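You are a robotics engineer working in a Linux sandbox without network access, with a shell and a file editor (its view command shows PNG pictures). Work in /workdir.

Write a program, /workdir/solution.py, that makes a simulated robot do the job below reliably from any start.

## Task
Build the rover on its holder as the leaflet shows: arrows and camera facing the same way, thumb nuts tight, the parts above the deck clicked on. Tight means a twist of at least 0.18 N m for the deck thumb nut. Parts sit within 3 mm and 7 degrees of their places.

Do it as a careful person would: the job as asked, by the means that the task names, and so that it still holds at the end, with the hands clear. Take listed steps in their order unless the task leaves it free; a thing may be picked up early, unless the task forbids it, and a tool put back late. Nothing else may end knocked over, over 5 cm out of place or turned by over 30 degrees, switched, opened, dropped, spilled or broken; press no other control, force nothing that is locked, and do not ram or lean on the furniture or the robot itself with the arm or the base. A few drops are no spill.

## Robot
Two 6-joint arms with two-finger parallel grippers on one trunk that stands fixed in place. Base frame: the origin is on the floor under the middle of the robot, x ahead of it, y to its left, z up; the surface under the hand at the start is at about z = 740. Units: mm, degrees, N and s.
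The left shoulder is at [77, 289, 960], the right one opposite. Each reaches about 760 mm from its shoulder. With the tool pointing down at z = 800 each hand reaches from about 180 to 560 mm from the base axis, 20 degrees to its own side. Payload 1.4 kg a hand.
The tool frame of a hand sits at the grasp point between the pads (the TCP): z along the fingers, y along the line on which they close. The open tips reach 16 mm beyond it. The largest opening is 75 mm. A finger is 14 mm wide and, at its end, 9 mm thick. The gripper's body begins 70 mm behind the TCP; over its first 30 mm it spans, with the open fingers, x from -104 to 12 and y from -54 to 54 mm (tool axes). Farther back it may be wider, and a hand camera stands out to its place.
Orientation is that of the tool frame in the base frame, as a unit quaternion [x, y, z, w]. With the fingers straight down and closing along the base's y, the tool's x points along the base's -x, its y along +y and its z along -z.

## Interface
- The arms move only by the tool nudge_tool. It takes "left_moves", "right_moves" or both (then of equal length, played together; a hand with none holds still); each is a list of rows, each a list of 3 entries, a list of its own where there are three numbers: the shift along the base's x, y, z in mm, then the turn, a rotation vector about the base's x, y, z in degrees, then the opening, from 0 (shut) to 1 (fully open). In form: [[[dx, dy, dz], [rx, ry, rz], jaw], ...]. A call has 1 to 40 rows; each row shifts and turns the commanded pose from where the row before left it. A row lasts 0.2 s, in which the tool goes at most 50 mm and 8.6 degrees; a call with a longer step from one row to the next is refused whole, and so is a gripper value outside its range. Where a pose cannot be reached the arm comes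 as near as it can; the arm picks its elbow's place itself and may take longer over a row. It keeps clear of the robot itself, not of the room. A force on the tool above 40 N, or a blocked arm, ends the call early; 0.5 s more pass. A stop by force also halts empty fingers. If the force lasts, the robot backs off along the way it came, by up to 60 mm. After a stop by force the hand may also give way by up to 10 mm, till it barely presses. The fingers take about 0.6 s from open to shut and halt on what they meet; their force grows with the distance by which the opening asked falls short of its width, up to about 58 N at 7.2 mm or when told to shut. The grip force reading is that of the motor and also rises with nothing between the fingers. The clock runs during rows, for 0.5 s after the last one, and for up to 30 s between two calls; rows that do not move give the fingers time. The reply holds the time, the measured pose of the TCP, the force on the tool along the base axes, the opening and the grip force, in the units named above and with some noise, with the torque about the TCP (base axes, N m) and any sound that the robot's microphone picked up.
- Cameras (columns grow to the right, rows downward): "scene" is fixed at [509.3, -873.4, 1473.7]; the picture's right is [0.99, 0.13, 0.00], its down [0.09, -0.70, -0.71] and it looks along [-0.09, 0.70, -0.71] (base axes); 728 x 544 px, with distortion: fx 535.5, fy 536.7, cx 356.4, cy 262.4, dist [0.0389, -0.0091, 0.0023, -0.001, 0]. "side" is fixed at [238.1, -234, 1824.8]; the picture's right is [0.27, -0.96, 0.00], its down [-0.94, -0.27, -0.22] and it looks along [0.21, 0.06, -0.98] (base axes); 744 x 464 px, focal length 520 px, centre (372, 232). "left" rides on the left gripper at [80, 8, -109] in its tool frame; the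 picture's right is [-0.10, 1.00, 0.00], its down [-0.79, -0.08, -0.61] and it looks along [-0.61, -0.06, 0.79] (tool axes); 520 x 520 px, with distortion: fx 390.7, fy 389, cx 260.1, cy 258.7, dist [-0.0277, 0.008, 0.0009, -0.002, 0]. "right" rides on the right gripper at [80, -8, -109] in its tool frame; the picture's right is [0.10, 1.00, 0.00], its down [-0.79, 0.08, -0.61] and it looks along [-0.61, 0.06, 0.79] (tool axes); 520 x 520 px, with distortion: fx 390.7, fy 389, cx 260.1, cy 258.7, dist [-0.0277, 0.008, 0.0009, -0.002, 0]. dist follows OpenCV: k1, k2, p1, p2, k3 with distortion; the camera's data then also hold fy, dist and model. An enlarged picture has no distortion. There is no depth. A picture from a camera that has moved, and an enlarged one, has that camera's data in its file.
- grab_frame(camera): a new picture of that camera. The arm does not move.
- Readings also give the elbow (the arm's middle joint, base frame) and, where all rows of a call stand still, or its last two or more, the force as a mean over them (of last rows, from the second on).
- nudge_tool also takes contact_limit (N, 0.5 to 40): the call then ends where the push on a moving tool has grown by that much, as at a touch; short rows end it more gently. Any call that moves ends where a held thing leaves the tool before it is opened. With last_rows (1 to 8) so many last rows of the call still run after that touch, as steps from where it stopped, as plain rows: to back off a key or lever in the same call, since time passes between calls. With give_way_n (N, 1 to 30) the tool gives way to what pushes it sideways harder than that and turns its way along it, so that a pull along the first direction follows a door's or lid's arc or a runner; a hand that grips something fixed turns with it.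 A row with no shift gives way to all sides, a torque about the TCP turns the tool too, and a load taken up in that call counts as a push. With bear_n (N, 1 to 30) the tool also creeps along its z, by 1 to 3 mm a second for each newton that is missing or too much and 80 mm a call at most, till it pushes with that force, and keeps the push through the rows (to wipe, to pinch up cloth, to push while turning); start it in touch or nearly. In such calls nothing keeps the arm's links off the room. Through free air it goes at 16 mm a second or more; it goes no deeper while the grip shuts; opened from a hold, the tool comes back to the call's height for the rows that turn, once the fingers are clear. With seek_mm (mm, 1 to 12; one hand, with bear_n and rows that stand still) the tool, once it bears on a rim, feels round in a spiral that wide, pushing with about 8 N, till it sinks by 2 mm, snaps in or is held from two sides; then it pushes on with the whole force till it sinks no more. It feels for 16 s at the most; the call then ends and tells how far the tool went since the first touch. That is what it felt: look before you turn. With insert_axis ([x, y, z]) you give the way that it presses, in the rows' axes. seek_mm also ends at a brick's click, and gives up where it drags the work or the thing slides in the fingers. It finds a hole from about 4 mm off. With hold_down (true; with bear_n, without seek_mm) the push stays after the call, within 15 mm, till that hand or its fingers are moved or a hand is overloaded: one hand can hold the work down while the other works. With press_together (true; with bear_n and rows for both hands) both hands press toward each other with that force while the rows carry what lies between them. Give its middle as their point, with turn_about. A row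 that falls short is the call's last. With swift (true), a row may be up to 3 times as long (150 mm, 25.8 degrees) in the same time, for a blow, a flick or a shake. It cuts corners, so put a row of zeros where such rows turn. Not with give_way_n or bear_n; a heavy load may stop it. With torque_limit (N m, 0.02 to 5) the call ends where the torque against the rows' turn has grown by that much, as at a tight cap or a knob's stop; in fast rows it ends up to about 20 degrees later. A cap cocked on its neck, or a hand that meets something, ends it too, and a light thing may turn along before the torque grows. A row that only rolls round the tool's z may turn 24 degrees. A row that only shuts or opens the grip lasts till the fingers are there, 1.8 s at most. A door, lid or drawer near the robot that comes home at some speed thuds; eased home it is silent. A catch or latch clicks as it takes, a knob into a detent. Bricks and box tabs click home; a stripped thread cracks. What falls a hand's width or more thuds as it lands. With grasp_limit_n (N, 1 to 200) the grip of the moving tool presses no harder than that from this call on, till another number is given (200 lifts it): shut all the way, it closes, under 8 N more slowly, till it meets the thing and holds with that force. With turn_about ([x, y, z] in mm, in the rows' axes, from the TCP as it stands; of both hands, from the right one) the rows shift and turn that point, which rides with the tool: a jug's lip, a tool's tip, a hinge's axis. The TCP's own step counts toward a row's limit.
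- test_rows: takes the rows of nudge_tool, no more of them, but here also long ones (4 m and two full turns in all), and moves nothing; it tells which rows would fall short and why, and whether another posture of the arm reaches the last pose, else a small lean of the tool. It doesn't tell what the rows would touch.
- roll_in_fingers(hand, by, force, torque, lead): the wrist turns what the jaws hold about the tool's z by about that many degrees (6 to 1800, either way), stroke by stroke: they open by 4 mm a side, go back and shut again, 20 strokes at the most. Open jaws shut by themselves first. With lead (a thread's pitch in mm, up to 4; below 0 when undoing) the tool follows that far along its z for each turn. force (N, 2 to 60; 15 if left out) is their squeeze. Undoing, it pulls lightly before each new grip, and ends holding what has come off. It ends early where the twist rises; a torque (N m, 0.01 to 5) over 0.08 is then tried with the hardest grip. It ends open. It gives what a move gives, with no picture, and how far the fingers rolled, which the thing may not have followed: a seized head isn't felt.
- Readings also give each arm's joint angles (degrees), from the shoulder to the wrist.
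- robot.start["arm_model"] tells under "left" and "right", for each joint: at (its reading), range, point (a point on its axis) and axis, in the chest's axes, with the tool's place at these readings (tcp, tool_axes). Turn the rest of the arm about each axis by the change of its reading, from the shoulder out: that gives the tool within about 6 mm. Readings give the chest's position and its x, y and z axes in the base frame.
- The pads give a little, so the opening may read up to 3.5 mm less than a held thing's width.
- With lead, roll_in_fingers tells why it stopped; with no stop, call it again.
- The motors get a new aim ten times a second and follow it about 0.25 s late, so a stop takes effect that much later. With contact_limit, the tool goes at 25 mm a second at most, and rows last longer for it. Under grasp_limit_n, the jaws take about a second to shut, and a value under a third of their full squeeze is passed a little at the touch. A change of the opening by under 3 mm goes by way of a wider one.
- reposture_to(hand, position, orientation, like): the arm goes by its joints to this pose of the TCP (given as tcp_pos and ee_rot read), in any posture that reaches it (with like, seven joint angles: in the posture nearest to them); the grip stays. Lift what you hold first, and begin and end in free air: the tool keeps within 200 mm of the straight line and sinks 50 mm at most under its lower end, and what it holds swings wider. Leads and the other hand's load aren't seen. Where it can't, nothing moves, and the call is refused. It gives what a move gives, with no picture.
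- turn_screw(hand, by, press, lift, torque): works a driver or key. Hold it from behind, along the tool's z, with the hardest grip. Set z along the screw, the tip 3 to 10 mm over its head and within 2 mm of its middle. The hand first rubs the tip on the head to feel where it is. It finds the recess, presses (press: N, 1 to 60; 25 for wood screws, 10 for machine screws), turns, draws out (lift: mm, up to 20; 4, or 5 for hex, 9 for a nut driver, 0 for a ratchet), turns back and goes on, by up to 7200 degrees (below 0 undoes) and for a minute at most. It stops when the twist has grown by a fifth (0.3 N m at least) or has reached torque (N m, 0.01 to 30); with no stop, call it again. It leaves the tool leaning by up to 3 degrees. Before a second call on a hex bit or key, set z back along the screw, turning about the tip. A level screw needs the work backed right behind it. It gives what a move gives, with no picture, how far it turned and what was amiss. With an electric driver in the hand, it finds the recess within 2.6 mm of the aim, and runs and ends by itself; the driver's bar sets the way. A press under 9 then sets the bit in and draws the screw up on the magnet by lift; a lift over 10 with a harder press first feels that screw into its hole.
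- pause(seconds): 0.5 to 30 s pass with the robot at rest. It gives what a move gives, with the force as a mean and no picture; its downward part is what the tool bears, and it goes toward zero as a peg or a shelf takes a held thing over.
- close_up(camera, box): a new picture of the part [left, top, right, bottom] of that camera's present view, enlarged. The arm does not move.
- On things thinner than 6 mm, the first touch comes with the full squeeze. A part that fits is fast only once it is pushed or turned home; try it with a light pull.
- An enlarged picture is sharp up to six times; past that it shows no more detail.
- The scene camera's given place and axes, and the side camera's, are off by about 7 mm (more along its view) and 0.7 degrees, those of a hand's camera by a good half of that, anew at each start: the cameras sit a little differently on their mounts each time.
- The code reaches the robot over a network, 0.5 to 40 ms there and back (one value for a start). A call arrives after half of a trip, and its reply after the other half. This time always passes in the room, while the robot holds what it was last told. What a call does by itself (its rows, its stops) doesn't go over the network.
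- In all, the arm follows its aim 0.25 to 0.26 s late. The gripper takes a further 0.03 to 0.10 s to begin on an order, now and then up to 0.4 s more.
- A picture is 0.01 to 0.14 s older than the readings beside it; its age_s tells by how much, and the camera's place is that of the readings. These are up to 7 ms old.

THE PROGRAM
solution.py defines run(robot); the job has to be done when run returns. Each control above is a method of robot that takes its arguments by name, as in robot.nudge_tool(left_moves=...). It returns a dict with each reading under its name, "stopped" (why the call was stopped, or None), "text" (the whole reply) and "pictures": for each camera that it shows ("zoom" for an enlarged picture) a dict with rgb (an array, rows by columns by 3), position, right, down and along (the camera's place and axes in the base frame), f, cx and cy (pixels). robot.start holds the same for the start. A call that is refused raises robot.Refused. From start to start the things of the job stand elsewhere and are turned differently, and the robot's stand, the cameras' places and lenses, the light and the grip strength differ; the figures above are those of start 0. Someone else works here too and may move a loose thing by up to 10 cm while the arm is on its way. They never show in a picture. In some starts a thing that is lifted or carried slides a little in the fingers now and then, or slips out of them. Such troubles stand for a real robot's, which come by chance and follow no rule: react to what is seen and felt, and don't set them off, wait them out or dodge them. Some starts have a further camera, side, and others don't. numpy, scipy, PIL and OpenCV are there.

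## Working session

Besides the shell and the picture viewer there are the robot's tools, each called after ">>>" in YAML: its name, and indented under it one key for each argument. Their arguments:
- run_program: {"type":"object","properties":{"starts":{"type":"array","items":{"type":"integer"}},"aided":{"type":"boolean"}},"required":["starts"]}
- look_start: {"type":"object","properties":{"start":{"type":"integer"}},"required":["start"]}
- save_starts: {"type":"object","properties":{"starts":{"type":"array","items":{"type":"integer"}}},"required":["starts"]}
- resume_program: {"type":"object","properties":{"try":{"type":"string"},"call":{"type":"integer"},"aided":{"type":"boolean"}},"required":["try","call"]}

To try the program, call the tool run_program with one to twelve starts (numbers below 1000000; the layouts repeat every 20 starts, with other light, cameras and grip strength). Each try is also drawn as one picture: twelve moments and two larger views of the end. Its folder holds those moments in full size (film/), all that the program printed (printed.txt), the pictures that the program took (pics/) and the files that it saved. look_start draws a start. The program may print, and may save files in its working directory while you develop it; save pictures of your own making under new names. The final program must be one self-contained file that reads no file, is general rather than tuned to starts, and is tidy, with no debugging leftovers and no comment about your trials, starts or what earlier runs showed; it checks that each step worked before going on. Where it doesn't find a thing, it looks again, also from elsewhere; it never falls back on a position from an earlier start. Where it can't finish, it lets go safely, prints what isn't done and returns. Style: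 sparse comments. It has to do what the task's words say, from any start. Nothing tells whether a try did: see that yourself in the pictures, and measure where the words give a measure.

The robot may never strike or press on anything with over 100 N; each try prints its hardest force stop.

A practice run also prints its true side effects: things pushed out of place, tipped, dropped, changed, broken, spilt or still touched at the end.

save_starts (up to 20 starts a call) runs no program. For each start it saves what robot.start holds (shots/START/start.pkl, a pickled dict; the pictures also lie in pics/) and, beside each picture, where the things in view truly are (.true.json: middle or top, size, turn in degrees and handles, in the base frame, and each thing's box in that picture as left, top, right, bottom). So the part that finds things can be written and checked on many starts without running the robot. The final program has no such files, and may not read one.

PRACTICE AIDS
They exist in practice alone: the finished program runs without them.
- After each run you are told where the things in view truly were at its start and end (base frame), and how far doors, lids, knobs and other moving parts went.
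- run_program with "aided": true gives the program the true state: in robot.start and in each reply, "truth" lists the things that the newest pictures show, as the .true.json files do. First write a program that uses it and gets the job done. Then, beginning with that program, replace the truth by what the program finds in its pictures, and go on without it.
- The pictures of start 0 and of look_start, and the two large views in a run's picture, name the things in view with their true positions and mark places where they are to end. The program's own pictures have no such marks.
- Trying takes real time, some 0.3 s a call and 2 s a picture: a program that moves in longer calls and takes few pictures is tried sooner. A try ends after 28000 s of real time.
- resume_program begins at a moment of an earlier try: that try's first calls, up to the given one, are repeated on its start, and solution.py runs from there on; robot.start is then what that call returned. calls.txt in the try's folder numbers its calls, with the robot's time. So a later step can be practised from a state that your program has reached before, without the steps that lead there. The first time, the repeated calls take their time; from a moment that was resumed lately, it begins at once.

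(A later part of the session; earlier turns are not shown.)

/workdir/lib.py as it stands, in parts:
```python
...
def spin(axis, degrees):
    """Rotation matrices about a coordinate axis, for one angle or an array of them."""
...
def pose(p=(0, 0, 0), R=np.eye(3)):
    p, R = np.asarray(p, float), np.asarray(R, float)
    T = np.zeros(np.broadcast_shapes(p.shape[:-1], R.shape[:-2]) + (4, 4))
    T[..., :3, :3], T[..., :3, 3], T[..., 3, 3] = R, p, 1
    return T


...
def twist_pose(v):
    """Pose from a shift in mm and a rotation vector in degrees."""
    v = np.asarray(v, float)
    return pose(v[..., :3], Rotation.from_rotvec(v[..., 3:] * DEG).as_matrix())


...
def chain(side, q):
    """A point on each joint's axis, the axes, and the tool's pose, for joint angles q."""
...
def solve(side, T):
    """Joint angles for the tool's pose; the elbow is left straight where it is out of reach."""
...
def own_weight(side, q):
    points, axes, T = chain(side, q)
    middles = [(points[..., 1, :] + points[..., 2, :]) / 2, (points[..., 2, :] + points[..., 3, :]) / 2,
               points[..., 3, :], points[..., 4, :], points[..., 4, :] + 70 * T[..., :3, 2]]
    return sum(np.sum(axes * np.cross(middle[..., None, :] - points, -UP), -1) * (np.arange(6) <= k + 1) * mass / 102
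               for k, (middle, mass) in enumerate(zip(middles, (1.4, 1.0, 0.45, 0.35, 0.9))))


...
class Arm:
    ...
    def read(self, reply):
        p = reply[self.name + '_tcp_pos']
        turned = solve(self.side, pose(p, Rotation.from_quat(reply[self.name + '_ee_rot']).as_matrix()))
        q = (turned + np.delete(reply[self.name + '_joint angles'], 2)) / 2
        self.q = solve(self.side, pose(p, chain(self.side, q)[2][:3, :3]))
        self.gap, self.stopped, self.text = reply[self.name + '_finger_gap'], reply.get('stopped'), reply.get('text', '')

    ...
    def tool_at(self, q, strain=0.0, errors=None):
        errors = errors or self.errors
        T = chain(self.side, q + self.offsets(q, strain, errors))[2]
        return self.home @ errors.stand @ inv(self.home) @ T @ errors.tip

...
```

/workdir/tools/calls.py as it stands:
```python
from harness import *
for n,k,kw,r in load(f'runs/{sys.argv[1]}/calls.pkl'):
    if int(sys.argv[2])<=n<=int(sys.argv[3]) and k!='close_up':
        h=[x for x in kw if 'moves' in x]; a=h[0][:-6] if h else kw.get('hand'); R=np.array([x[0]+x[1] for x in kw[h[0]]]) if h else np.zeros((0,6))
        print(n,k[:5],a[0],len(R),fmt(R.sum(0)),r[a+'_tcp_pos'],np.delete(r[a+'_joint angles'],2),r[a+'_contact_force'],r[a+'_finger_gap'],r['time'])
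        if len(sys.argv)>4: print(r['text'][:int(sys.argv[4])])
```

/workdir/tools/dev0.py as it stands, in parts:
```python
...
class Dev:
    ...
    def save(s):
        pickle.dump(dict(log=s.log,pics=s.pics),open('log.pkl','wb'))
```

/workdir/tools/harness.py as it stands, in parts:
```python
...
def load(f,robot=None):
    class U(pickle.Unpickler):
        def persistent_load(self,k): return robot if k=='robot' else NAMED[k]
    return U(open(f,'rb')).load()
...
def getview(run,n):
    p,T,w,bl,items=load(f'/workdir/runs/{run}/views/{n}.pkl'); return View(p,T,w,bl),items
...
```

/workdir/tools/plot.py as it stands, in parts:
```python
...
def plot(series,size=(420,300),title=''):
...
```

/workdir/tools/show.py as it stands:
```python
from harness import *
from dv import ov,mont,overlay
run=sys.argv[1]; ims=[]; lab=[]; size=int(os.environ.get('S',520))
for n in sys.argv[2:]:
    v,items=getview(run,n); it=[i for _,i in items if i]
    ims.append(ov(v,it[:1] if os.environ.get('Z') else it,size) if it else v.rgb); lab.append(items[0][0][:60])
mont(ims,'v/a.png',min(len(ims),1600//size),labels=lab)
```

```bash
cd /workdir && cat > /tmp/a.py <<'EOF'
from harness import *
import matplotlib
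EOF
./py /tmp/a.py; cat tools/plot.py; cat > /tmp/a.py <<'EOF'
from harness import *
for s in (1,2,7):
    L=load(f'runs/022_start{s}/L.pkl'); print('start',s)
    t,w,q0,aim,q=(np.array([l[k] for l in L]) for k in range(1,6)); tag=np.array([l[0][:2] for l in L])
    G=own_weight(1,q); n=np.arange(len(L))
    for j in range(6):
        m=(w[:,j]!=0)&((np.abs(t-q0)[:,j]>1.5)|~np.isin(tag,('go','gl')))
        for name,cols in (('F',[w[:,j],1+0*n]),('+G',[w[:,j],1+0*n,G[:,j]]),('+G+t',[w[:,j],1+0*n,G[:,j],n/100]),('+G+FG+gl',[w[:,j],1+0*n,G[:,j],w[:,j]*np.abs(G[:,j]),w[:,j]*(tag=='gl'),w[:,j]*(tag=='go')]),('+q',[w[:,j],1+0*n,G[:,j],w[:,j]*(tag=='gl'),q[:,1]/50,q[:,2]/50,q[:,3]/50])):
            if j in(0,4,5) and name not in('F','+G'): continue
            A=np.array(cols).T[m]; y=(aim-q)[m,j]; c=np.linalg.lstsq(A,y,rcond=None)[0]; print(' J',j+1,f'{name:9s}',m.sum(),c,'rms %.2f'%np.std(y-A@c))
    R=[l for l in L if l[0]=='j2']; E=[]
    for _,t,w,q0,aim,q,f in R:
        p=q0.copy(); p[1]=q[1]; d=chain(1,q)[2][:3,3]-chain(1,p)[2][:3,3]; v=chain(1,p+[0,.1,0,0,0,0])[2][:3,3]-chain(1,p)[2][:3,3]
        E.append(spin(2,-q[0])@(d-v*d[2]/v[2]))
    print('j2 lateral',np.mean(E,0),np.std(E,0))
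EOF
./py /tmp/a.py
```

```text
import numpy as np,cv2
def plot(series,size=(420,300),title=''):
    W,H=size; im=np.full((H,W,3),255,'u1'); A=np.vstack([np.c_[x,y] for x,y in series]); lo,hi=A.min(0),A.max(0); pad=(hi-lo)*.06+1e-9; lo=lo-pad;hi=hi+pad
    f=lambda x,y:(int(40+(x-lo[0])/(hi[0]-lo[0])*(W-45)),int(H-20-(y-lo[1])/(hi[1]-lo[1])*(H-35)))
    for d in (0,1):
        st=10**np.floor(np.log10((hi-lo)[d]/2)); st*=1 if (hi-lo)[d]/st<9 else 2
        for t in np.arange(np.ceil(lo[d]/st),hi[d]/st)*st:
            a,b=(f(t,lo[1]),f(t,hi[1])) if d==0 else (f(lo[0],t),f(hi[0],t)); cv2.line(im,a,b,(225,225,225))
            cv2.putText(im,f'{t:.4g}',(a[0]-10,H-5) if d==0 else (0,a[1]+4),0,.35,(0,0,0))
    for k,(X,Y) in enumerate(series):
        for x,y in zip(X,Y): cv2.circle(im,f(x,y),2,[(220,0,0),(0,0,220),(0,160,0),(200,120,0),(160,0,160),(0,0,0)][k%6],-1)
    cv2.putText(im,title,(45,12),0,.45,(0,0,0)); return im
start 1
 J 1 F         76 [0.31 0.04] rms 0.12
 J 1 +G        76 [0.31 0.04 0.  ] rms 0.12
 J 2 F         54 [ 1.19 -0.09] rms 0.31
 J 2 +G        54 [ 1.16 -0.35  0.04] rms 0.30
 J 2 +G+t      54 [ 1.15 -0.21  0.04 -0.23] rms 0.28
 J 2 +G+FG+gl  54 [ 0.41  0.1  -0.04  0.11  0.02 -0.02] rms 0.22
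 J 2 +q        54 [ 1.21  2.43 -0.06 -0.09 -0.56 -0.84 -0.11] rms 0.29
 J 3 F         99 [ 0.87 -0.09] rms 0.31
 J 3 +G        99 [ 0.87 -2.54  0.44] rms 0.30
 J 3 +G+t      99 [ 0.86 -2.8   0.47  0.15] rms 0.29
 J 3 +G+FG+gl  99 [ 0.65 -1.13  0.2   0.04 -0.23  0.1 ] rms 0.29
 J 3 +q        99 [ 0.94 -6.98  0.73 -0.31  1.52  1.03  0.23] rms 0.27
 J 4 F         98 [ 0.65 -0.04] rms 0.33
 J 4 +G        98 [ 0.6   0.06 -0.32] rms 0.31
 J 4 +G+t      98 [ 0.6   0.08 -0.33 -0.02] rms 0.31
 J 4 +G+FG+gl  98 [ 0.58  0.02 -0.25  0.24 -0.26  0.03] rms 0.28
 J 4 +q        98 [ 0.64  6.65 -1.39 -0.28 -2.34 -2.02 -1.36] rms 0.29
 J 5 F         73 [0.63 0.06] rms 0.14
 J 5 +G        73 [ 0.63  0.06 -0.21] rms 0.14
 J 6 F         132 [ 0.61 -0.01] rms 0.16
 J 6 +G        132 [ 0.61 -0.01  0.  ] rms 0.16
j2 lateral [-0.1   0.11  0.  ] [0.28 0.67 0.  ]
start 2
 J 1 F         75 [ 0.36 -0.06] rms 0.14
 J 1 +G        75 [ 0.36 -0.06  0.  ] rms 0.14
 J 2 F         55 [ 1.06 -0.12] rms 0.24
 J 2 +G        55 [ 1.05 -0.38  0.03] rms 0.23
 J 2 +G+t      55 [ 1.05 -0.44  0.03  0.1 ] rms 0.22
 J 2 +G+FG+gl  55 [ 0.51 -0.12 -0.01  0.08 -0.06 -0.09] rms 0.17
 J 2 +q        55 [ 1.09 -0.59  0.2  -0.15 -1.52 -0.26 -0.1 ] rms 0.21
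 J 3 F         98 [ 0.88 -0.05] rms 0.28
 J 3 +G        98 [ 0.87 -0.68  0.11] rms 0.27
 J 3 +G+t      98 [ 0.87 -0.66  0.11  0.  ] rms 0.27
 J 3 +G+FG+gl  98 [ 2.35 -0.4   0.07 -0.26 -0.13  0.03] rms 0.27
 J 3 +q        98 [ 0.9   9.73 -0.57 -0.1  -2.58 -2.38 -0.86] rms 0.27
 J 4 F         97 [ 0.62 -0.09] rms 0.27
 J 4 +G        97 [ 0.62 -0.09 -0.  ] rms 0.27
 J 4 +G+t      97 [ 0.59 -0.2  -0.03  0.15] rms 0.26
 J 4 +G+FG+gl  97 [ 0.49 -0.08 -0.03  0.28 -0.11 -0.09] rms 0.24
 J 4 +q        97 [ 0.64 -3.81  0.26 -0.1   1.77  1.24  0.37] rms 0.25
 J 5 F         76 [0.67 0.02] rms 0.16
 J 5 +G        76 [0.67 0.02 0.26] rms 0.15
 J 6 F         132 [ 0.55 -0.05] rms 0.15
 J 6 +G        132 [ 0.55 -0.05  0.  ] rms 0.15
j2 lateral [-0.09  0.17 -0.  ] [0.29 0.53 0.  ]
start 7
 J 1 F         74 [ 0.32 -0.09] rms 0.15
 J 1 +G        74 [ 0.32 -0.09  0.  ] rms 0.15
 J 2 F         53 [1.18 0.17] rms 0.28
 J 2 +G        53 [ 1.16 -0.19  0.04] rms 0.27
 J 2 +G+t      53 [ 1.16 -0.24  0.04  0.11] rms 0.26
 J 2 +G+FG+gl  53 [ 0.42  0.25 -0.02  0.09  0.08  0.04] rms 0.23
 J 2 +q        53 [ 1.17  3.08 -0.11  0.01  0.04 -0.87 -0.25] rms 0.26
 J 3 F         99 [ 0.81 -0.5 ] rms 0.42
 J 3 +G        99 [ 0.79 -4.36  0.7 ] rms 0.40
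 J 3 +G+t      99 [ 0.79 -3.42  0.56 -0.18] rms 0.39
 J 3 +G+FG+gl  99 [-2.6  -2.19  0.3   0.61  0.05  0.06] rms 0.38
 J 3 +q        99 [  0.79 -13.59   1.28   0.01   1.99   2.18   0.98] rms 0.38
 J 4 F         99 [0.71 0.06] rms 0.34
 J 4 +G        99 [ 0.63  0.24 -0.48] rms 0.29
 J 4 +G+t      99 [ 0.62  0.21 -0.47  0.03] rms 0.29
 J 4 +G+FG+gl  99 [ 0.51  0.21 -0.19  0.46 -0.03 -0.01] rms 0.27
 J 4 +q        99 [ 0.64 10.61 -3.03 -0.03 -2.55 -2.8  -3.16] rms 0.29
 J 5 F         75 [0.66 0.01] rms 0.19
 J 5 +G        75 [ 0.66 -0.03 -1.01] rms 0.18
 J 6 F         132 [ 0.55 -0.07] rms 0.16
 J 6 +G        132 [ 0.55 -0.07  0.  ] rms 0.16
j2 lateral [-0.28  0.26  0.  ] [0.52 0.46 0.  ]Traceback (most recent call last):
  File "/tmp/a.py", line 2, in <module>
    import matplotlib
ModuleNotFoundError: No module named 'matplotlib'
```

```bash
cd /workdir && cat > /tmp/a.py <<'EOF'
from harness import *
from plot import plot
from PIL import Image
rows=[]
for s in (1,2,7):
    L=load(f'runs/022_start{s}/L.pkl'); print('start',s)
    t,w,q0,aim,q=(np.array([l[k] for l in L]) for k in range(1,6)); tag=np.array([l[0][:2] for l in L])
    G=own_weight(1,q); n=np.arange(len(L))
    m=(w!=0)&((np.abs(t-q0)>1.5)|~np.isin(tag,('go','gl'))[:,None])
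    def res(x,full=False):
        T=chain(1,aim)[2]; T=pose(T[:,:3,3]+x[:3],twist_pose(x[:6])[:3,:3]@T[:,:3,:3]); a=solve(1,T)
        r=a-q-w*(x[6:12]+np.r_[0,x[12:15],0,0]*np.abs(G)+np.r_[0,x[18:21],0,0]*(tag=='gl')[:,None])-np.r_[0,x[15:18],0,0]*G
        return np.where(m,r,np.nan) if full else np.r_[r[m],x[13]-x[12]]
    r=least_squares(res,np.zeros(21)); print(r.x[:6],r.x[6:12],r.x[12:15],r.x[15:18],r.x[18:]); R=res(r.x,True); print(np.nanstd(R,0))
    rows.append(np.hstack([plot([(n[m[:,j]&(w[:,j]==d)],R[m[:,j]&(w[:,j]==d),j]) for d in(1,-1)],(390,250),f's{s} J{j+1}') for j in (0,1,2,3)]))
Image.fromarray(np.vstack(rows)).save('v/a.png')
EOF
./py /tmp/a.py
```

```text
start 1
[-0.24  0.09 -0.29  0.04  0.04  0.  ] [ 0.31  0.47 -0.01  0.58  0.63  0.6 ] [0.1  0.17 0.24] [-0.03  0.   -0.25] [ 0.06 -0.26 -0.25]
[0.12 0.23 0.29 0.28 0.15 0.16]
start 2
[-0.79  0.05 -0.25 -0.    0.19 -0.03] [0.38 0.45 1.96 0.48 0.68 0.55] [ 0.08 -0.19  0.27] [-0.02 -0.    0.13] [-0.08 -0.13 -0.11]
[0.14 0.17 0.26 0.24 0.16 0.15]
start 7
[-1.34  0.31 -0.69 -0.03  0.09  0.01] [ 0.32  0.62 -2.14  0.49  0.66  0.56] [0.07 0.54 0.47] [-0.01 -0.02 -0.03] [ 0.08 -0.01 -0.02]
[0.14 0.23 0.35 0.25 0.19 0.16]
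```

View /workdir/v/a.png

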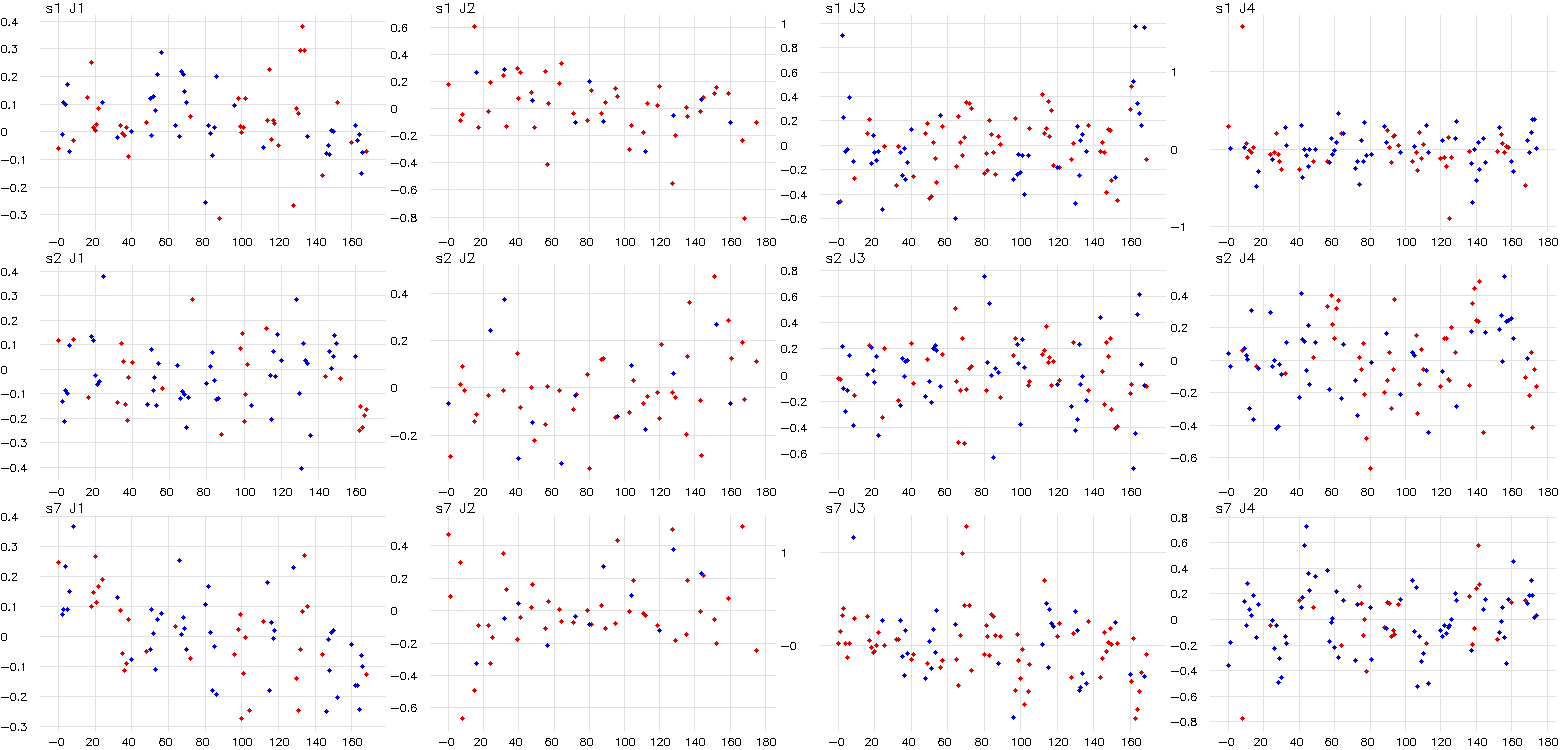

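```bash
cd /workdir && cat > /tmp/a.py <<'EOF'
from harness import *
for s in (1,2,7):
    L=load(f'runs/022_start{s}/L.pkl'); print('start',s)
    t,w,q0,aim,q=(np.array([l[k] for l in L]) for k in range(1,6)); tag=np.array([l[0][:2] for l in L])
    G=own_weight(1,q); F=np.array([.33,.45,.38,.52,.65,.57])+np.array([0,.095,.095,.3,.3,0])*np.abs(G)
    for tg in ('go','gl'):
        m=(tag==tg)&(np.abs(t-q0)[:,1:4]>1.2).all(1); r=(aim-q-w*F)[m]; r[:,[0,4,5]]*=(tg=='go')
        A=chain(1,q[m]+r)[2]; B=chain(1,q[m])[2]; d=np.einsum('nij,nj->ni',spin(2,-q[m,0]),A[:,:3,3]-B[:,:3,3])
        print(tg,m.sum(),'joint',r.mean(0),r.std(0),'cart',d.mean(0),d.std(0),'pitch',r[:,1:4].sum(1).std().round(2)); print(np.corrcoef(r[:,1:4].T)[[0,0,1],[1,2,2]])
    m=(w[:,2]!=0)&np.isin(tag,('ba','on')); r=(aim-q-w*F)[:,2]
    for lo,hi in((0,60),(60,80),(80,100),(100,180)):
        k=m&(q[:,2]>lo)&(q[:,2]<hi); print(' J3',lo,k.sum(),r[k].mean().round(2),r[k].std().round(2),end=';')
    print()
EOF
./py /tmp/a.py 2>&1 | grep -v -i warn
```

```text
  k=m&(q[:,2]>lo)&(q[:,2]<hi); print(' J3',lo,k.sum(),r[k].mean().round(2),r[k].std().round(2),end=';')
  ret = ret.dtype.type(ret / rcount)
  ret = _var(a, axis=axis, dtype=dtype, out=out, ddof=ddof,
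  arrmean = um.true_divide(arrmean, div, out=arrmean,
  ret = ret.dtype.type(ret / rcount)
start 1
go 21 joint [-0.02 -0.22 -0.06 -0.02  0.02 -0.06] [0.14 0.26 0.35 0.45 0.18 0.17] cart [ 0.5  -0.19  1.93] [1.74 1.01 0.86] pitch 0.36
[-0.82  0.09 -0.44]
gl 14 joint [ 0.   -0.16 -0.17  0.06  0.    0.  ] [0.   0.19 0.17 0.16 0.   0.  ] cart [ 1.04 -0.    1.96] [0.53 0.   0.77] pitch 0.15
[-0.85  0.32 -0.63]
 J3 0 0 nan nan; J3 60 5 0.24 0.35; J3 80 10 0.23 0.29; J3 100 40 -0.12 0.21;
start 2
go 19 joint [ 0.01 -0.22  0.   -0.18  0.01 -0.01] [0.18 0.26 0.3  0.26 0.16 0.19] cart [ 0.94 -0.    1.84] [0.76 1.25 1.29] pitch 0.28
[-0.73  0.73 -0.85]
gl 13 joint [ 0.   -0.26 -0.18  0.07  0.    0.  ] [0.   0.16 0.18 0.24 0.   0.  ] cart [1.08 0.   2.46] [0.6  0.   0.67] pitch 0.18
[-0.62  0.15 -0.68]
 J3 0 0 nan nan; J3 60 25 -0.06 0.29; J3 80 5 -0.11 0.14; J3 100 25 0.01 0.3;
start 7
go 21 joint [-0.05  0.11 -0.53  0.04 -0.03 -0.02] [0.16 0.27 0.41 0.26 0.21 0.16] cart [ 2.33 -0.3   1.92] [0.87 1.12 0.99] pitch 0.12
[-0.78  0.39 -0.83]
gl 15 joint [ 0.    0.12 -0.51 -0.03  0.    0.  ] [0.   0.15 0.16 0.19 0.   0.  ] cart [ 2.84 -0.    2.03] [0.65 0.   0.78] pitch 0.15
[-0.33 -0.13 -0.62]
 J3 0 7 -0.97 0.55; J3 60 3 -0.42 0.71; J3 80 10 -0.66 0.63; J3 100 35 -0.38 0.22;
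```

```bash
cd /workdir && sed -n '/^126/,$p' runs/021_start1/say.txt | cut -c1-170 | head -30; ./py tools/calls.py 021_start1 126 140; ls runs/021_start1 runs/021_start1/film; S=400 ./py tools/show.py 021_start1 128 131 136 138
```

```text
126 == wheel drive [408.1 202.2 762.0] right seat 0 0.76 26.95 7.50
129 refit wheel drive [-2.6 0.3 0.4 -0.4 -0.5 -2.0] 0.85 0.83 1.00
130 hover [-5.4 2.5 -5.4 -0.3 -0.4 0.2]
132 at grasp [-0.4 -0.5 0.9 0.1 -0.2 0.3] 0.84 0.79
133 closed 44.80 44.80
136 hold [-4.3 0.1 2.3 0.5 20.9 -1.0] 0.93 0.85 0.87
136 base [0.0 0.0 0.0 0.0 0.0 0.0] 0.13 0.34 part [2.6 -10.0 22.3 -22.7 -0.9 0.8]
138 hold [-19.5 0.4 0.5 0.9 47.3 -0.2] 0.44 0.84 0.77
138 base [-1.9 2.2 1.9 0.1 0.1 -0.2] 0.67 0.31 part [2.6 -3.6 21.4 -27.1 -0.1 -0.6]
139 nudge_tool STOP stopped in row 25 (right hand): the force on the tool passed its limit at 41 N (the readings are from after the stop); the commanded pose is now the m
139    at [-11.5 6.3 54.2 0.4 0.8 3.8] 
140 hold [-19.0 0.2 -1.5 0.8 47.5 -0.7] 0.32 0.74 0.90
140 base [-3.0 1.3 1.0 0.2 0.2 -0.1] 0.82 0.15 part [-10.6 7.3 55.0 0.4 0.7 3.7]
143 hold [-4.4 0.1 2.2 0.4 21.1 -0.9] 0.77 0.50 0.87
143 base [-3.5 2.2 1.8 -0.1 0.0 0.0] 0.31 0.16 part [-9.1 11.1 34.9 26.7 1.3 3.7]
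144    at [-5.3 2.5 6.2 0.5 0.5 0.4] 
145 hold [-4.0 -0.1 1.2 0.3 22.1 -1.1] 0.72 0.48 0.87
145 base [-2.5 1.8 0.5 0.1 -0.1 -0.2] 0.75 0.25 part [-6.2 0.9 8.3 -0.9 0.7 0.8]
148 hold [-4.2 0.0 1.5 0.3 22.0 -0.9] 0.70 0.48 0.87
148 base [-0.8 2.1 1.1 0.1 -0.0 -0.3] 0.73 0.25 part [-1.9 -3.2 8.2 -1.3 -0.1 0.2]
149    at [-4.8 1.6 7.6 0.6 0.6 0.3] 
150 hold [-4.1 0.0 1.5 0.4 21.9 -1.0] 0.74 0.48 0.87
150 base [-2.6 1.2 0.4 0.1 -0.1 -0.2] 0.77 0.24 part [-3.7 1.6 8.4 0.6 0.5 0.3]
153 hold [-4.2 0.0 1.6 0.1 22.1 -0.9] 0.70 0.47 0.87
153 base [-1.6 1.8 1.3 0.1 0.0 -0.2] 0.70 0.25 part [2.6 -2.8 8.2 -1.0 -0.0 -0.3]
154    at [2.3 0.1 6.8 -0.1 -0.4 -0.0] 
155 hold [-4.3 0.1 1.7 0.2 22.0 -0.9] 0.72 0.47 0.87
155 base [-1.5 2.2 0.5 0.1 0.1 -0.2] 0.75 0.24 part [1.8 -0.5 7.7 -0.1 -0.5 -0.1]
158 hold [-4.3 0.1 1.7 0.2 22.1 -0.8] 0.70 0.47 0.87
158 base [-2.4 1.8 1.0 0.1 0.0 -0.1] 0.74 0.25 part [0.4 -3.4 8.2 -1.1 -0.2 -0.0]
126 nudge l 6 [8.4 -1.2 50.7 -0.7 -1.8 0.1] [392.3, 180.3, 808.7] [ 17.9  26.6 111.6  33.8  97.7  50.7] [0.2, 0.3, -1.9] 62.3 220.3
127 nudge l 14 [-124.5 271.0 167.2 -1.1 11.3 -33.2] [272.9, 449.8, 979.5] [-30.4   5.1  99.3  75.2  89.7 -30.4] [-0.7, -1.2, -1.9] 62.3 223.8
128 nudge r 25 [126.9 649.9 -138.6 10.5 -26.1 35.3] [386.7, 198.3, 850.6] [57.6 66.3 34.2 50.3 99.  23. ] [-3.2, -5.3, -0.7] 71.8 229.4
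130 nudge r 7 [3.1 -6.4 -24.9 -1.2 1.4 -2.9] [390.3, 196.1, 818.7] [57.3 69.3 35.1 47.9 99.7 25.2] [1.0, 1.9, 1.2] 61.8 231.6
131 nudge r 9 [-9.8 1.4 -49.3 -0.4 1.0 0.9] [388.3, 201.2, 787.4] [57.6 70.5 40.  41.1 99.6 25.6] [1.0, 0.7, 1.0] 61.8 234.0
133 nudge r 1 [0.0 0.0 0.0 0.0 0.0 0.0] [389.0, 201.1, 787.4] [57.6 70.5 40.1 41.  99.7 25.6] [1.1, 0.0, 3.1] 44.8 235.6
134 nudge r 4 [3.8 2.0 48.2 0.6 -0.7 0.1] [390.3, 200.4, 825.8] [57.4 69.2 34.  48.2 99.6 25.5] [-2.0, -4.8, -0.8] 44.8 237.0
135 nudge r 21 [140.6 -319.2 20.5 -7.3 15.4 -31.0] [525.8, -126.1, 820.5] [18.7 60.8 48.6 61.9 89.9 19.7] [5.6, 1.8, -2.0] 44.1 242.1
137 nudge r 14 [-12.5 -0.7 -34.6 -0.3 -18.8 -1.4] [522.6, -124.5, 813.3] [21.5 39.8 92.4 18.  97.8 21.7] [1.6, 0.1, 6.3] 44.1 246.1
139 nudge r 28 [-9.3 0.7 -22.6 -0.0 -26.7 0.1] [522.7, -113.0, 851.2] [ 25.9  27.8 121.1 -26.2 105.9  15.8] [-0.7, -0.7, 8.7] 44.1 252.7
runs/021_start1:
calls.pkl
calls.txt
ck108.pkl
ck126.pkl
ck164.pkl
ck183.pkl
ck54.pkl
ck76.pkl
film
film.png
pics
printed.txt
say.txt
solution.py
views

runs/021_start1/film:
00_108s.png
01_122s.png
02_137s.png
03_153s.png
04_172s.png
05_192s.png
06_229s.png
07_255s.png
08_287s.png
09_319s.png
10_356s.png
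11_385s.pngTraceback (most recent call last):
  File "/workdir/tools/show.py", line 5, in <module>
    v,items=getview(run,n); it=[i for _,i in items if i]
            ~~~~~~~^^^^^^^
  File "/workdir/tools/harness.py", line 44, in getview
    p,T,w,bl,items=load(f'/workdir/runs/{run}/views/{n}.pkl'); return View(p,T,w,bl),items
                   ~~~~^^^^^^^^^^^^^^^^^^^^^^^^^^^^^^^^^^^^^^
  File "/workdir/tools/harness.py", line 17, in load
    return U(open(f,'rb')).load()
             ~~~~^^^^^^^^
FileNotFoundError: [Errno 2] No such file or directory: '/workdir/runs/021_start1/views/128.pkl'
```

```bash
cd /workdir && cat > /tmp/a.py <<'EOF'
from harness import *
C={c[0]:c for c in load('runs/021_start1/calls.pkl')}
for n in (135,136):
    r=C[n][3]; print(n,C[n][1],{k:v for k,v in r.items() if k.startswith('right') or k in('time',)}); print(r['text'][-400:])
print(np.array([x[0]+x[1] for x in C[135][2]['right_moves']]))
EOF
./py /tmp/a.py; ls runs/021_start1/pics | head -80 | tail -22; S=520 ./py tools/show.py 021_start1 132 136 138
```

```text
135 nudge_tool {'time': 242.1, 'right_tcp_pos': [525.8, -126.1, 820.5], 'right_ee_rot': [0.009, 0.997, 0.025, 0.072], 'right_contact_force': [5.6, 1.8, -2.0], 'right_mean force': [5.57, 1.76, -1.34], 'right_wrist_torque': [-0.01, 0.01, 0.0], 'right_finger_gap': 44.1, 'right_grip_force': 53.3, 'right_joint angles': [18.7, 60.8, 0.0, 48.6, 61.9, 89.9, 19.7], 'right_elbow': [299.6, -219.7, 1088.3], "right joints allow a turn about the tool's z of": [100.0, -140.0]}
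.6, 1.8, -2.0]
right_mean force: [5.57, 1.76, -1.34]
right_wrist_torque: [-0.01, 0.01, 0.0]
right_finger_gap: 44.1
right_grip_force: 53.3
right_joint angles: [18.7, 60.8, 0.0, 48.6, 61.9, 89.9, 19.7]
right_elbow: [299.6, -219.7, 1088.3]
right joints allow a turn about the tool's z of: [100.0, -140.0]
chest position: [0.0, -0.0, 960.2]
chest axes: [[1.0, 0.0, 0.0], [0.0, 1.0, 0.0], [0.0, 0.0, 1.0]]
136 close_up {}
0.97 times; it has an f, cx and cy of its own
[[ -6.41 -13.17  19.36  -2.25   1.73   0.25]
 [ -7.28 -14.25  19.78  -2.23   1.76   0.24]
 [-10.26 -18.46  22.98  -3.11   2.13  -0.04]
 [  8.35  -9.3   13.46   0.4    0.28  -0.88]
 [ 24.69 -16.29  -0.58   0.72   0.39  -2.48]
 [ 16.76 -22.85   0.39  -0.81   1.41  -2.42]
 [ 15.5  -23.71   0.48  -0.72   1.48  -2.47]
 [ 14.21 -24.5    0.5   -0.63   1.55  -2.52]
 [ 12.83 -25.24   0.58  -0.53   1.61  -2.57]
 [ 11.41 -25.9    0.68  -0.43   1.67  -2.63]
 [  9.97 -26.48   0.72  -0.32   1.72  -2.69]
 [  8.51 -26.97   0.8   -0.2    1.76  -2.75]
 [  7.22 -27.31   0.9   -0.04   1.74  -2.82]
 [  8.73 -26.53   0.71   0.4    1.07  -2.89]
 [ 23.44 -19.88  -2.31   1.69  -2.83  -2.86]
 [ 28.73   0.09 -24.61   1.8   -5.49  -1.12]
 [ -0.43  10.18 -25.95   0.88  -2.04  -0.38]
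 [-25.35  -8.59  -7.46  -1.88   5.44   0.04]
 [  0.     0.     0.     0.     0.     0.  ]
 [  0.     0.     0.     0.     0.     0.  ]
 [  0.     0.     0.     0.     0.     0.  ]]
174_zoom.json
174_zoom.png
176_zoom.json
176_zoom.png
179_zoom.json
179_zoom.png
182_zoom.json
182_zoom.png
185_zoom.json
185_zoom.png
187_zoom.json
187_zoom.png
190_zoom.json
190_zoom.png
194_zoom.json
194_zoom.png
200_zoom.json
200_zoom.png
204_zoom.json
204_zoom.png
206_zoom.json
206_zoom.png
```

View /workdir/v/a.png

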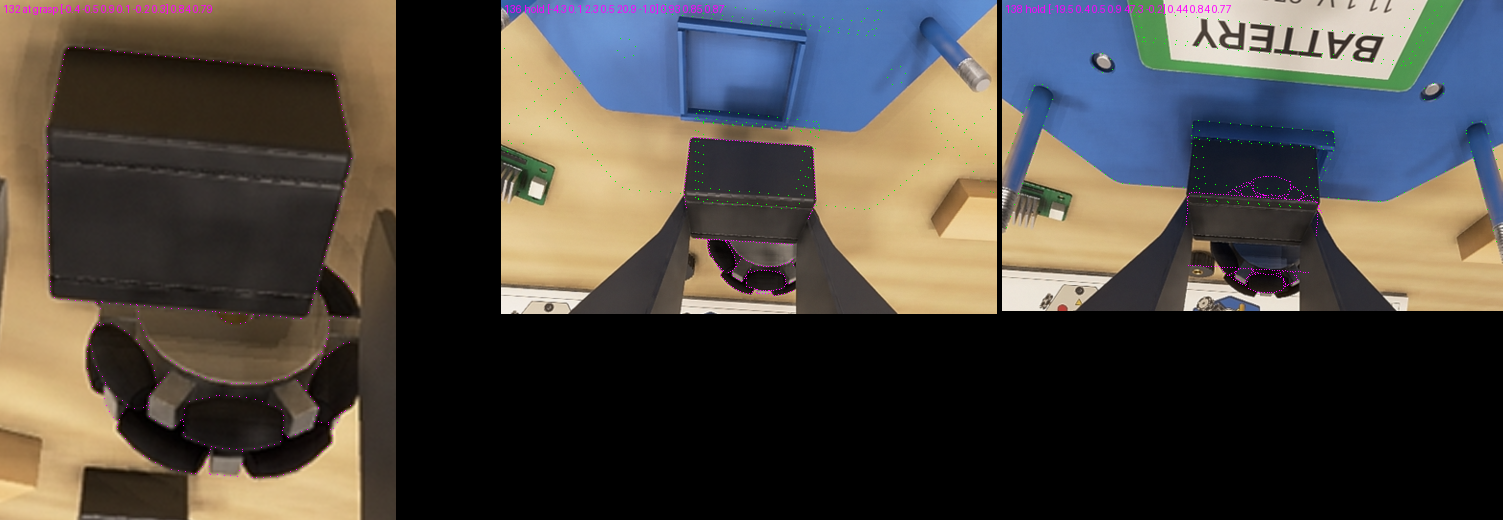

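```bash
cd /workdir && ls runs/021_start1/pics | tr '\n' ' '; cat runs/021_start1/pics/1[3-9][0-9]_zoom.json | grep -o '"age_s": [0-9.]*' | tr '\n' ' '; sed -n 134,138p runs/021_start1/calls.txt | cut -c1-200; cat > /tmp/a.py <<'EOF'
from harness import *
import glob
C={c[0]:c for c in load('runs/021_start1/calls.pkl')}
print(C[136][3]); print(C[136][2])
v,_=getview('021_start1',136); j=load('runs/021_start1/ck126.pkl'); arm=j.arms[1]
tool=v.blockers[0][1]; print(tool[:3,3])
r=C[135][3]; arm.read(r); print(arm.tool_at(arm.q)[:3,3])
for f in sorted(glob.glob('runs/021_start1/pics/*.json'))[:3]: print(f,open(f).read()[:600])
EOF
./py /tmp/a.py
```

```text
070_zoom.json 070_zoom.png 074_zoom.json 074_zoom.png 078_zoom.json 078_zoom.png 080_zoom.json 080_zoom.png 082_zoom.json 082_zoom.png 087_zoom.json 087_zoom.png 090_zoom.json 090_zoom.png 093_zoom.json 093_zoom.png 101_zoom.json 101_zoom.png 104_zoom.json 104_zoom.png 107_zoom.json 107_zoom.png 109_zoom.json 109_zoom.png 114_zoom.json 114_zoom.png 116_zoom.json 116_zoom.png 118_zoom.json 118_zoom.png 121_zoom.json 121_zoom.png 124_zoom.json 124_zoom.png 127_zoom.json 127_zoom.png 130_zoom.json 130_zoom.png 136_zoom.json 136_zoom.png 140_zoom.json 140_zoom.png 142_zoom.json 142_zoom.png 144_zoom.json 144_zoom.png 150_zoom.json 150_zoom.png 158_zoom.json 158_zoom.png 161_zoom.json 161_zoom.png 166_zoom.json 166_zoom.png 168_zoom.json 168_zoom.png 170_zoom.json 170_zoom.png 174_zoom.json 174_zoom.png 176_zoom.json 176_zoom.png 179_zoom.json 179_zoom.png 182_zoom.json 182_zoom.png 185_zoom.json 185_zoom.png 187_zoom.json 187_zoom.png 190_zoom.json 190_zoom.png 194_zoom.json 194_zoom.png 200_zoom.json 200_zoom.png 204_zoom.json 204_zoom.png 206_zoom.json 206_zoom.png 208_zoom.json 208_zoom.png 213_zoom.json 213_zoom.png 221_zoom.json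 221_zoom.png 224_zoom.json 224_zoom.png 227_zoom.json 227_zoom.png 229_zoom.json 229_zoom.png 234_zoom.json 234_zoom.png 236_zoom.json 236_zoom.png 238_zoom.json 238_zoom.png 242_zoom.json 242_zoom.png 244_zoom.json 244_zoom.png 247_zoom.json 247_zoom.png 249_zoom.json 249_zoom.png 252_zoom.json 252_zoom.png 254_zoom.json 254_zoom.png 258_zoom.json 258_zoom.png 260_zoom.json 260_zoom.png 263_zoom.json 263_zoom.png 265_zoom.json 265_zoom.png "age_s": 0.086 "age_s": 0.091 "age_s": 0.082 "age_s": 0.093 "age_s": 0.084 "age_s": 0.099 "age_s": 0.107 "age_s": 0.104 "age_s": 0.096 "age_s": 0.105 "age_s": 0.094 "age_s": 0.088 "age_s": 0.107 "age_s": 0.103 "age_s": 0.076 "age_s": 0.088 "age_s": 0.105 "age_s": 0.077 "age_s": 0.075 134 237.0 s nudge_tool
135 242.1 s nudge_tool
136 242.1 s close_up
137 246.1 s nudge_tool
138 246.1 s close_up
{'stopped': None, 'text': '0.97 times; it has an f, cx and cy of its own', '0.97 times; it has an f, cx and cy of its own': ''}
{'camera': 'right', 'box': [0, 0, 520, 520]}
[ 515.57 -136.64  817.63]
[ 514.73 -135.47  816.89]
runs/021_start1/pics/070_zoom.json {"position": [317.2, -174.0, 1070.0], "right": [-0.8012, 0.5145, -0.3054], "down": [0.3853, 0.8342, 0.3947], "along": [0.4578, 0.1987, -0.8665], "f": 633.0, "cx": 260.8, "cy": 319.4, "age_s": 0.084}
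runs/021_start1/pics/074_zoom.json {"position": [384.7, 42.5, 903.4], "right": [-0.998, 0.0383, -0.049], "down": [-0.0285, 0.4175, 0.9083], "along": [0.0552, 0.9079, -0.4156], "f": 380.6, "cx": 258.5, "cy": 259.3, "age_s": 0.1}
runs/021_start1/pics/078_zoom.json {"position": [390.2, 38.7, 842.4], "right": [-0.9979, 0.0315, -0.0571], "down": [-0.0379, 0.4329, 0.9007], "along": [0.053, 0.9009, -0.4308], "f": 380.6, "cx": 258.5, "cy": 259.3, "age_s": 0.075}
```

```bash
cd /workdir && cat > solution.py <<'EOF'
import sys; sys.path[:0]=['/workdir','/workdir/tools']
from harness import *
def run(robot):
    C={c[0]:c for c in load('/workdir/runs/021_start1/calls.pkl')}
    ims=[]
    def snap():
        p=robot.close_up(camera='right',box=[0,0,520,520])['pictures']['zoom']; ims.append(p['rgb']); print(p['position'],p['along'],p['age_s'])
    snap()
    r=robot.nudge_tool(**C[135][2]); print(r['right_tcp_pos'],list(r['pictures']))
    snap(); snap(); r=robot.pause(seconds=1); print(r['right_tcp_pos']); snap()
    r=robot.nudge_tool(right_moves=[[[0,0,15],[0,0,0],0],[[0,25,0],[0,0,0],0]]+[[[0,0,0],[0,0,0],0]]*3); print(r['right_tcp_pos']); snap()
    r=robot.pause(seconds=1); print(r['right_tcp_pos']); snap()
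    cv2.imwrite('/workdir/v/a.png',np.vstack([np.hstack(ims[:3]),np.hstack(ims[3:])])[...,::-1])
EOF
```

```text
(no output)
```

>>> resume_program:
  try: "021_start1"
  call: 134

```text
start 1: the program ran to its end; ended at 247 s after 10 calls; force stops 0; side effects: rv pod1 is still touched; picture: runs/023_start1/film.png
truly, at the start (base frame, mm): wheel drive middle [471.0, 313.0, 762.0], turned 142.0 degrees; wheel drive middle [505.0, 175.0, 762.0], turned -18.0 degrees; wheel drive middle [625.0, 325.0, 762.0], turned 27.0 degrees; battery pack middle [402.0, 150.0, 752.0], turned -96.0 degrees; deck spacer middle [381.0, 301.0, 760.0], turned 57.0 degrees; deck spacer middle [321.0, -143.0, 760.0], turned 103.0 degrees; deck spacer middle [456.0, 93.0, 760.0], turned -100.0 degrees; rover deck middle [425.0, -425.0, 754.0], turned -84.0 degrees; deck thumb nut middle [512.0, 20.0, 747.0], turned -69.0 degrees; deck thumb nut middle [339.0, 24.0, 747.0], turned -2.0 degrees; deck thumb nut middle [697.0, -167.0, 747.0], turned -17.0 degrees; driver board middle [614.0, -277.0, 749.0], turned 63.0 degrees; camera mast middle [605.0, -375.0, 787.0], turned -7.0 degrees; mast camera middle [726.0, -422.0, 763.0], turned -168.0 degrees; stop button middle [532.0, -590.0, 755.0], turned 27.0 degrees; rover chassis middle [450.0, -130.0, 793.0], turned -90.0 degrees
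truly, at the end (base frame, mm): wheel drive middle [404.0, -58.0, 782.0], turned 120.0 degrees; wheel drive middle [539.0, -96.0, 832.0], turned 0.0 degrees; wheel drive middle [625.0, 325.0, 762.0], turned 27.0 degrees; battery pack middle [450.0, -132.0, 786.0], turned -90.0 degrees; deck spacer middle [381.0, 301.0, 760.0], turned 57.0 degrees; deck spacer middle [321.0, -143.0, 760.0], turned 103.0 degrees; deck spacer middle [456.0, 93.0, 760.0], turned -100.0 degrees; rover deck middle [425.0, -425.0, 754.0], turned -84.0 degrees; deck thumb nut middle [512.0, 20.0, 747.0], turned -69.0 degrees; deck thumb nut middle [339.0, 24.0, 747.0], turned -2.0 degrees; deck thumb nut middle [697.0, -167.0, 747.0], turned -17.0 degrees; driver board middle [614.0, -277.0, 749.0], turned 63.0 degrees; camera mast middle [605.0, -375.0, 787.0], turned -7.0 degrees; mast camera middle [726.0, -422.0, 763.0], turned -168.0 degrees; stop button middle [532.0, -590.0, 755.0], turned 27.0 degrees; rover chassis middle [450.0, -129.0, 793.0], turned -90.0 degrees
[289.7 126.8 876.5] [ 0.75  0.54 -0.38] 0.084
[527.6, -126.2, 822.6] []
[ 432.4 -137.2  918.8] [ 0.72  0.08 -0.69] 0.105
[ 432.8 -137.   919.6] [ 0.73  0.09 -0.68] 0.079
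[532.2, -124.7, 827.3]
[ 434.1 -136.4  919.9] [ 0.74  0.09 -0.67] 0.086
[530.4, -96.8, 857.9]
[ 430.1 -111.   948.3] [ 0.75  0.11 -0.65] 0.103
[530.4, -96.8, 857.9]
[ 430.1 -111.   948.3] [ 0.75  0.11 -0.65] 0.076
```

View /workdir/v/a.png

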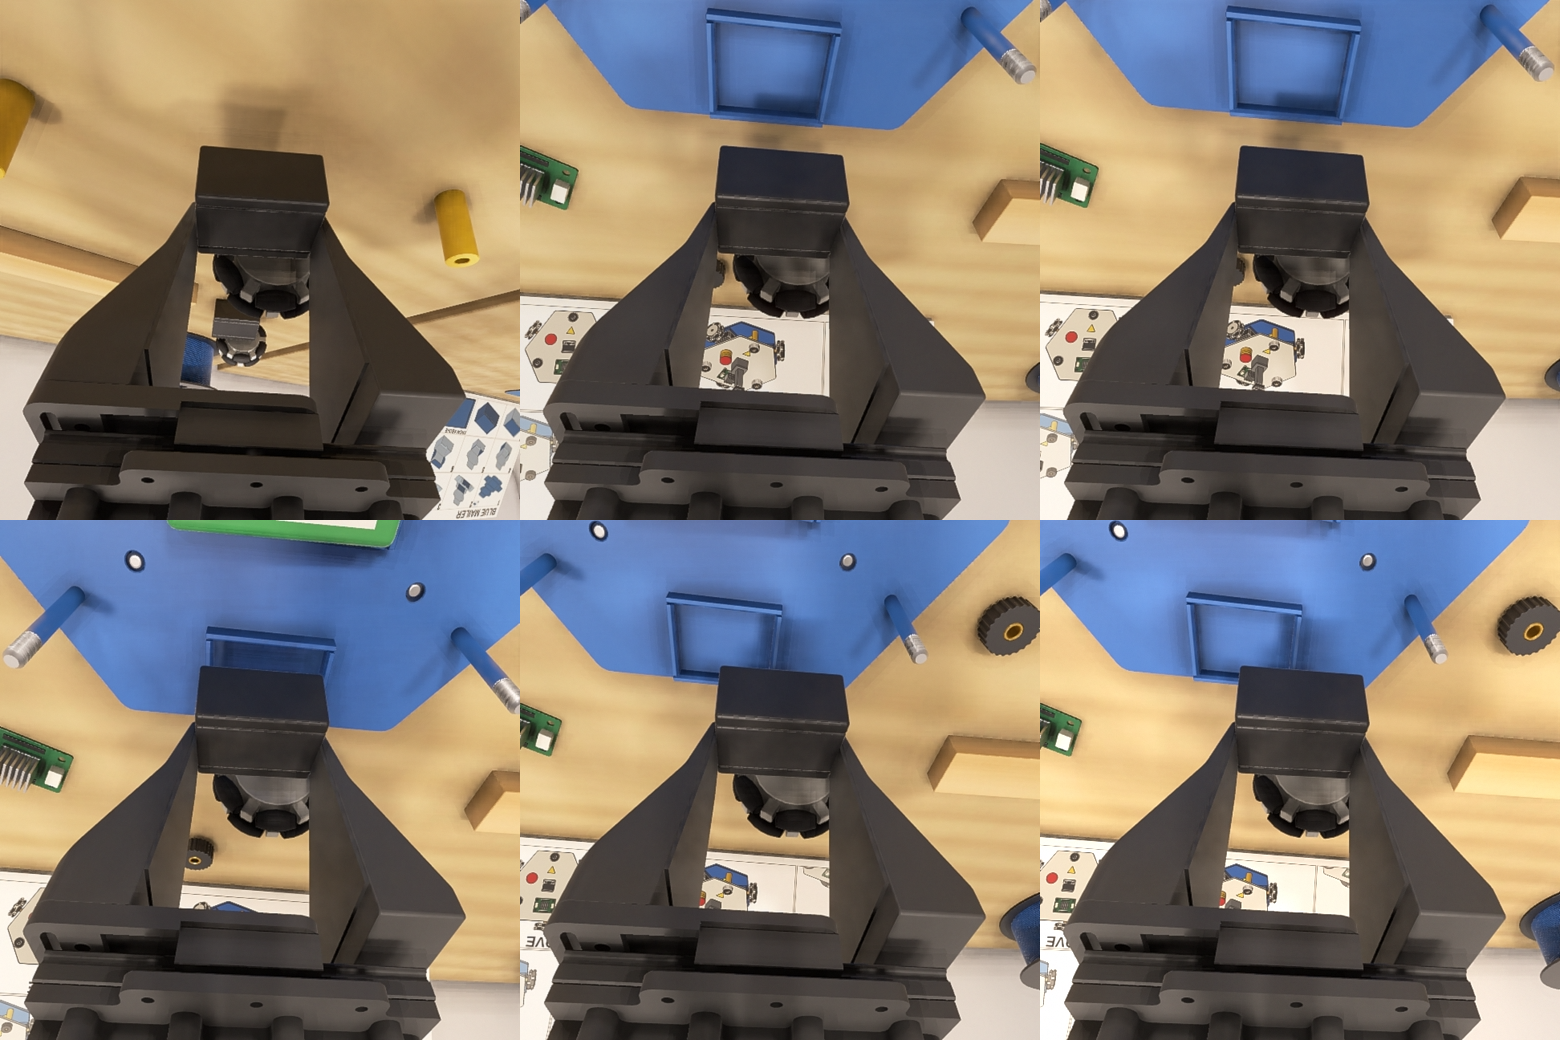

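```bash
cd /workdir && cat > /tmp/a.py <<'EOF'
from harness import *
for n,k,kw,r in load('runs/021_start1/calls.pkl'):
    if k=='nudge_tool' and 55<n<140:
        a=[x for x in kw if 'moves' in x][0][:-6]
        if r[a+'_grip_force']>1: print(n,a,r[a+'_finger_gap'],r[a+'_grip_force'],r['time'],len(kw[a+'_moves']))
EOF
./py /tmp/a.py; grep -E "==|hold|closed" runs/021_start1/say.txt | head -24 | cut -c1-120; ./py - <<'EOF'
from harness import *
j=load('runs/021_start1/ck164.pkl'); print(j.move.grasp, j.move.grasp[:3,3]+9*j.move.grasp[:3,2])
EOF
```

```text
65 right 30.7 52.6 128.7 1
66 right 30.7 53.3 130.0 4
67 right 30.7 53.1 134.3 18
69 right 30.7 52.8 136.5 7
71 right 30.7 53.2 139.1 9
72 right 30.7 52.8 141.1 7
74 right 30.7 52.5 142.2 2
87 left 43.8 52.8 165.8 1
88 left 43.8 52.9 167.1 4
89 left 43.8 53.3 171.8 20
91 left 43.8 53.4 173.8 6
93 left 43.8 53.1 176.5 9
95 left 43.8 53.4 177.9 3
96 left 43.8 53.3 179.7 6
98 left 43.8 53.0 182.1 8
100 left 43.8 53.0 183.6 3
101 left 43.8 52.7 185.3 6
103 left 43.8 53.2 187.8 8
104 left 43.8 52.9 189.8 7
106 left 43.8 53.4 191.0 2
119 left 45.1 53.0 209.5 1
120 left 45.1 52.1 210.9 4
121 left 45.0 52.6 214.3 14
123 left 45.0 53.1 216.6 8
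124 left 45.0 51.7 217.6 2
133 right 44.8 53.3 235.6 1
134 right 44.8 52.4 237.0 4
135 right 44.1 53.3 242.1 21
137 right 44.1 52.4 246.1 14
139 right 44.1 52.4 252.7 28
54 == battery [400.5 154.4 750.3] right seat 0 1.13 22.54 22.50
65 closed 30.70 31.70
68 hold [-0.3 -0.0 -1.9 0.2 0.4 -0.3] 0.85 0.89 0.99
70 hold [-0.3 -0.0 -2.0 -0.0 0.1 -0.3] 0.94 0.87 0.99
73 hold [-0.2 -0.1 -2.1 -0.4 0.2 -0.0] 0.91 0.88 0.95
76 == wheel drive [475.9 312.3 759.6] left seat 1 0.43 12.68 7.50
87 closed 43.80 44.80
90 hold [-0.7 0.1 -1.4 -0.3 -0.2 -0.1] 0.83 0.97 0.98
92 hold [-0.6 0.1 -1.8 -0.3 -0.5 -0.1] 0.83 0.97 0.98
94 hold [-0.6 0.1 -1.8 -0.4 -0.5 -0.1] 0.83 0.97 0.98
97 hold [-0.6 0.1 -1.8 -0.4 -0.5 -0.1] 0.83 0.97 0.98
99 hold [-0.6 0.1 -1.8 -0.4 -0.5 -0.1] 0.84 0.97 0.98
102 hold [-0.6 0.1 -1.8 -0.4 -0.5 -0.1] 0.84 0.97 0.98
105 hold [-0.6 0.1 -1.9 -0.3 -0.5 -0.1] 0.83 0.96 0.98
108 == wheel drive [502.6 174.0 761.5] left seat None 1.55 11.24 11.84
119 closed 45.10 44.80
122 hold [-0.6 -0.6 -1.0 -0.3 -1.0 3.5] 0.77 0.79 0.80
126 == wheel drive [408.1 202.2 762.0] right seat 0 0.76 26.95 7.50
133 closed 44.80 44.80
136 hold [-4.3 0.1 2.3 0.5 20.9 -1.0] 0.93 0.85 0.87
138 hold [-19.5 0.4 0.5 0.9 47.3 -0.2] 0.44 0.84 0.77
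140 hold [-19.0 0.2 -1.5 0.8 47.5 -0.7] 0.32 0.74 0.90
143 hold [-4.4 0.1 2.2 0.4 21.1 -0.9] 0.77 0.50 0.87
145 hold [-4.0 -0.1 1.2 0.3 22.1 -1.1] 0.72 0.48 0.87
[[ 0.   -1.    0.    0.  ]
 [-0.99 -0.    0.13  5.37]
 [-0.13 -0.   -0.99 29.89]
 [ 0.    0.    0.    1.  ]] [ 0.    6.54 20.97]
```

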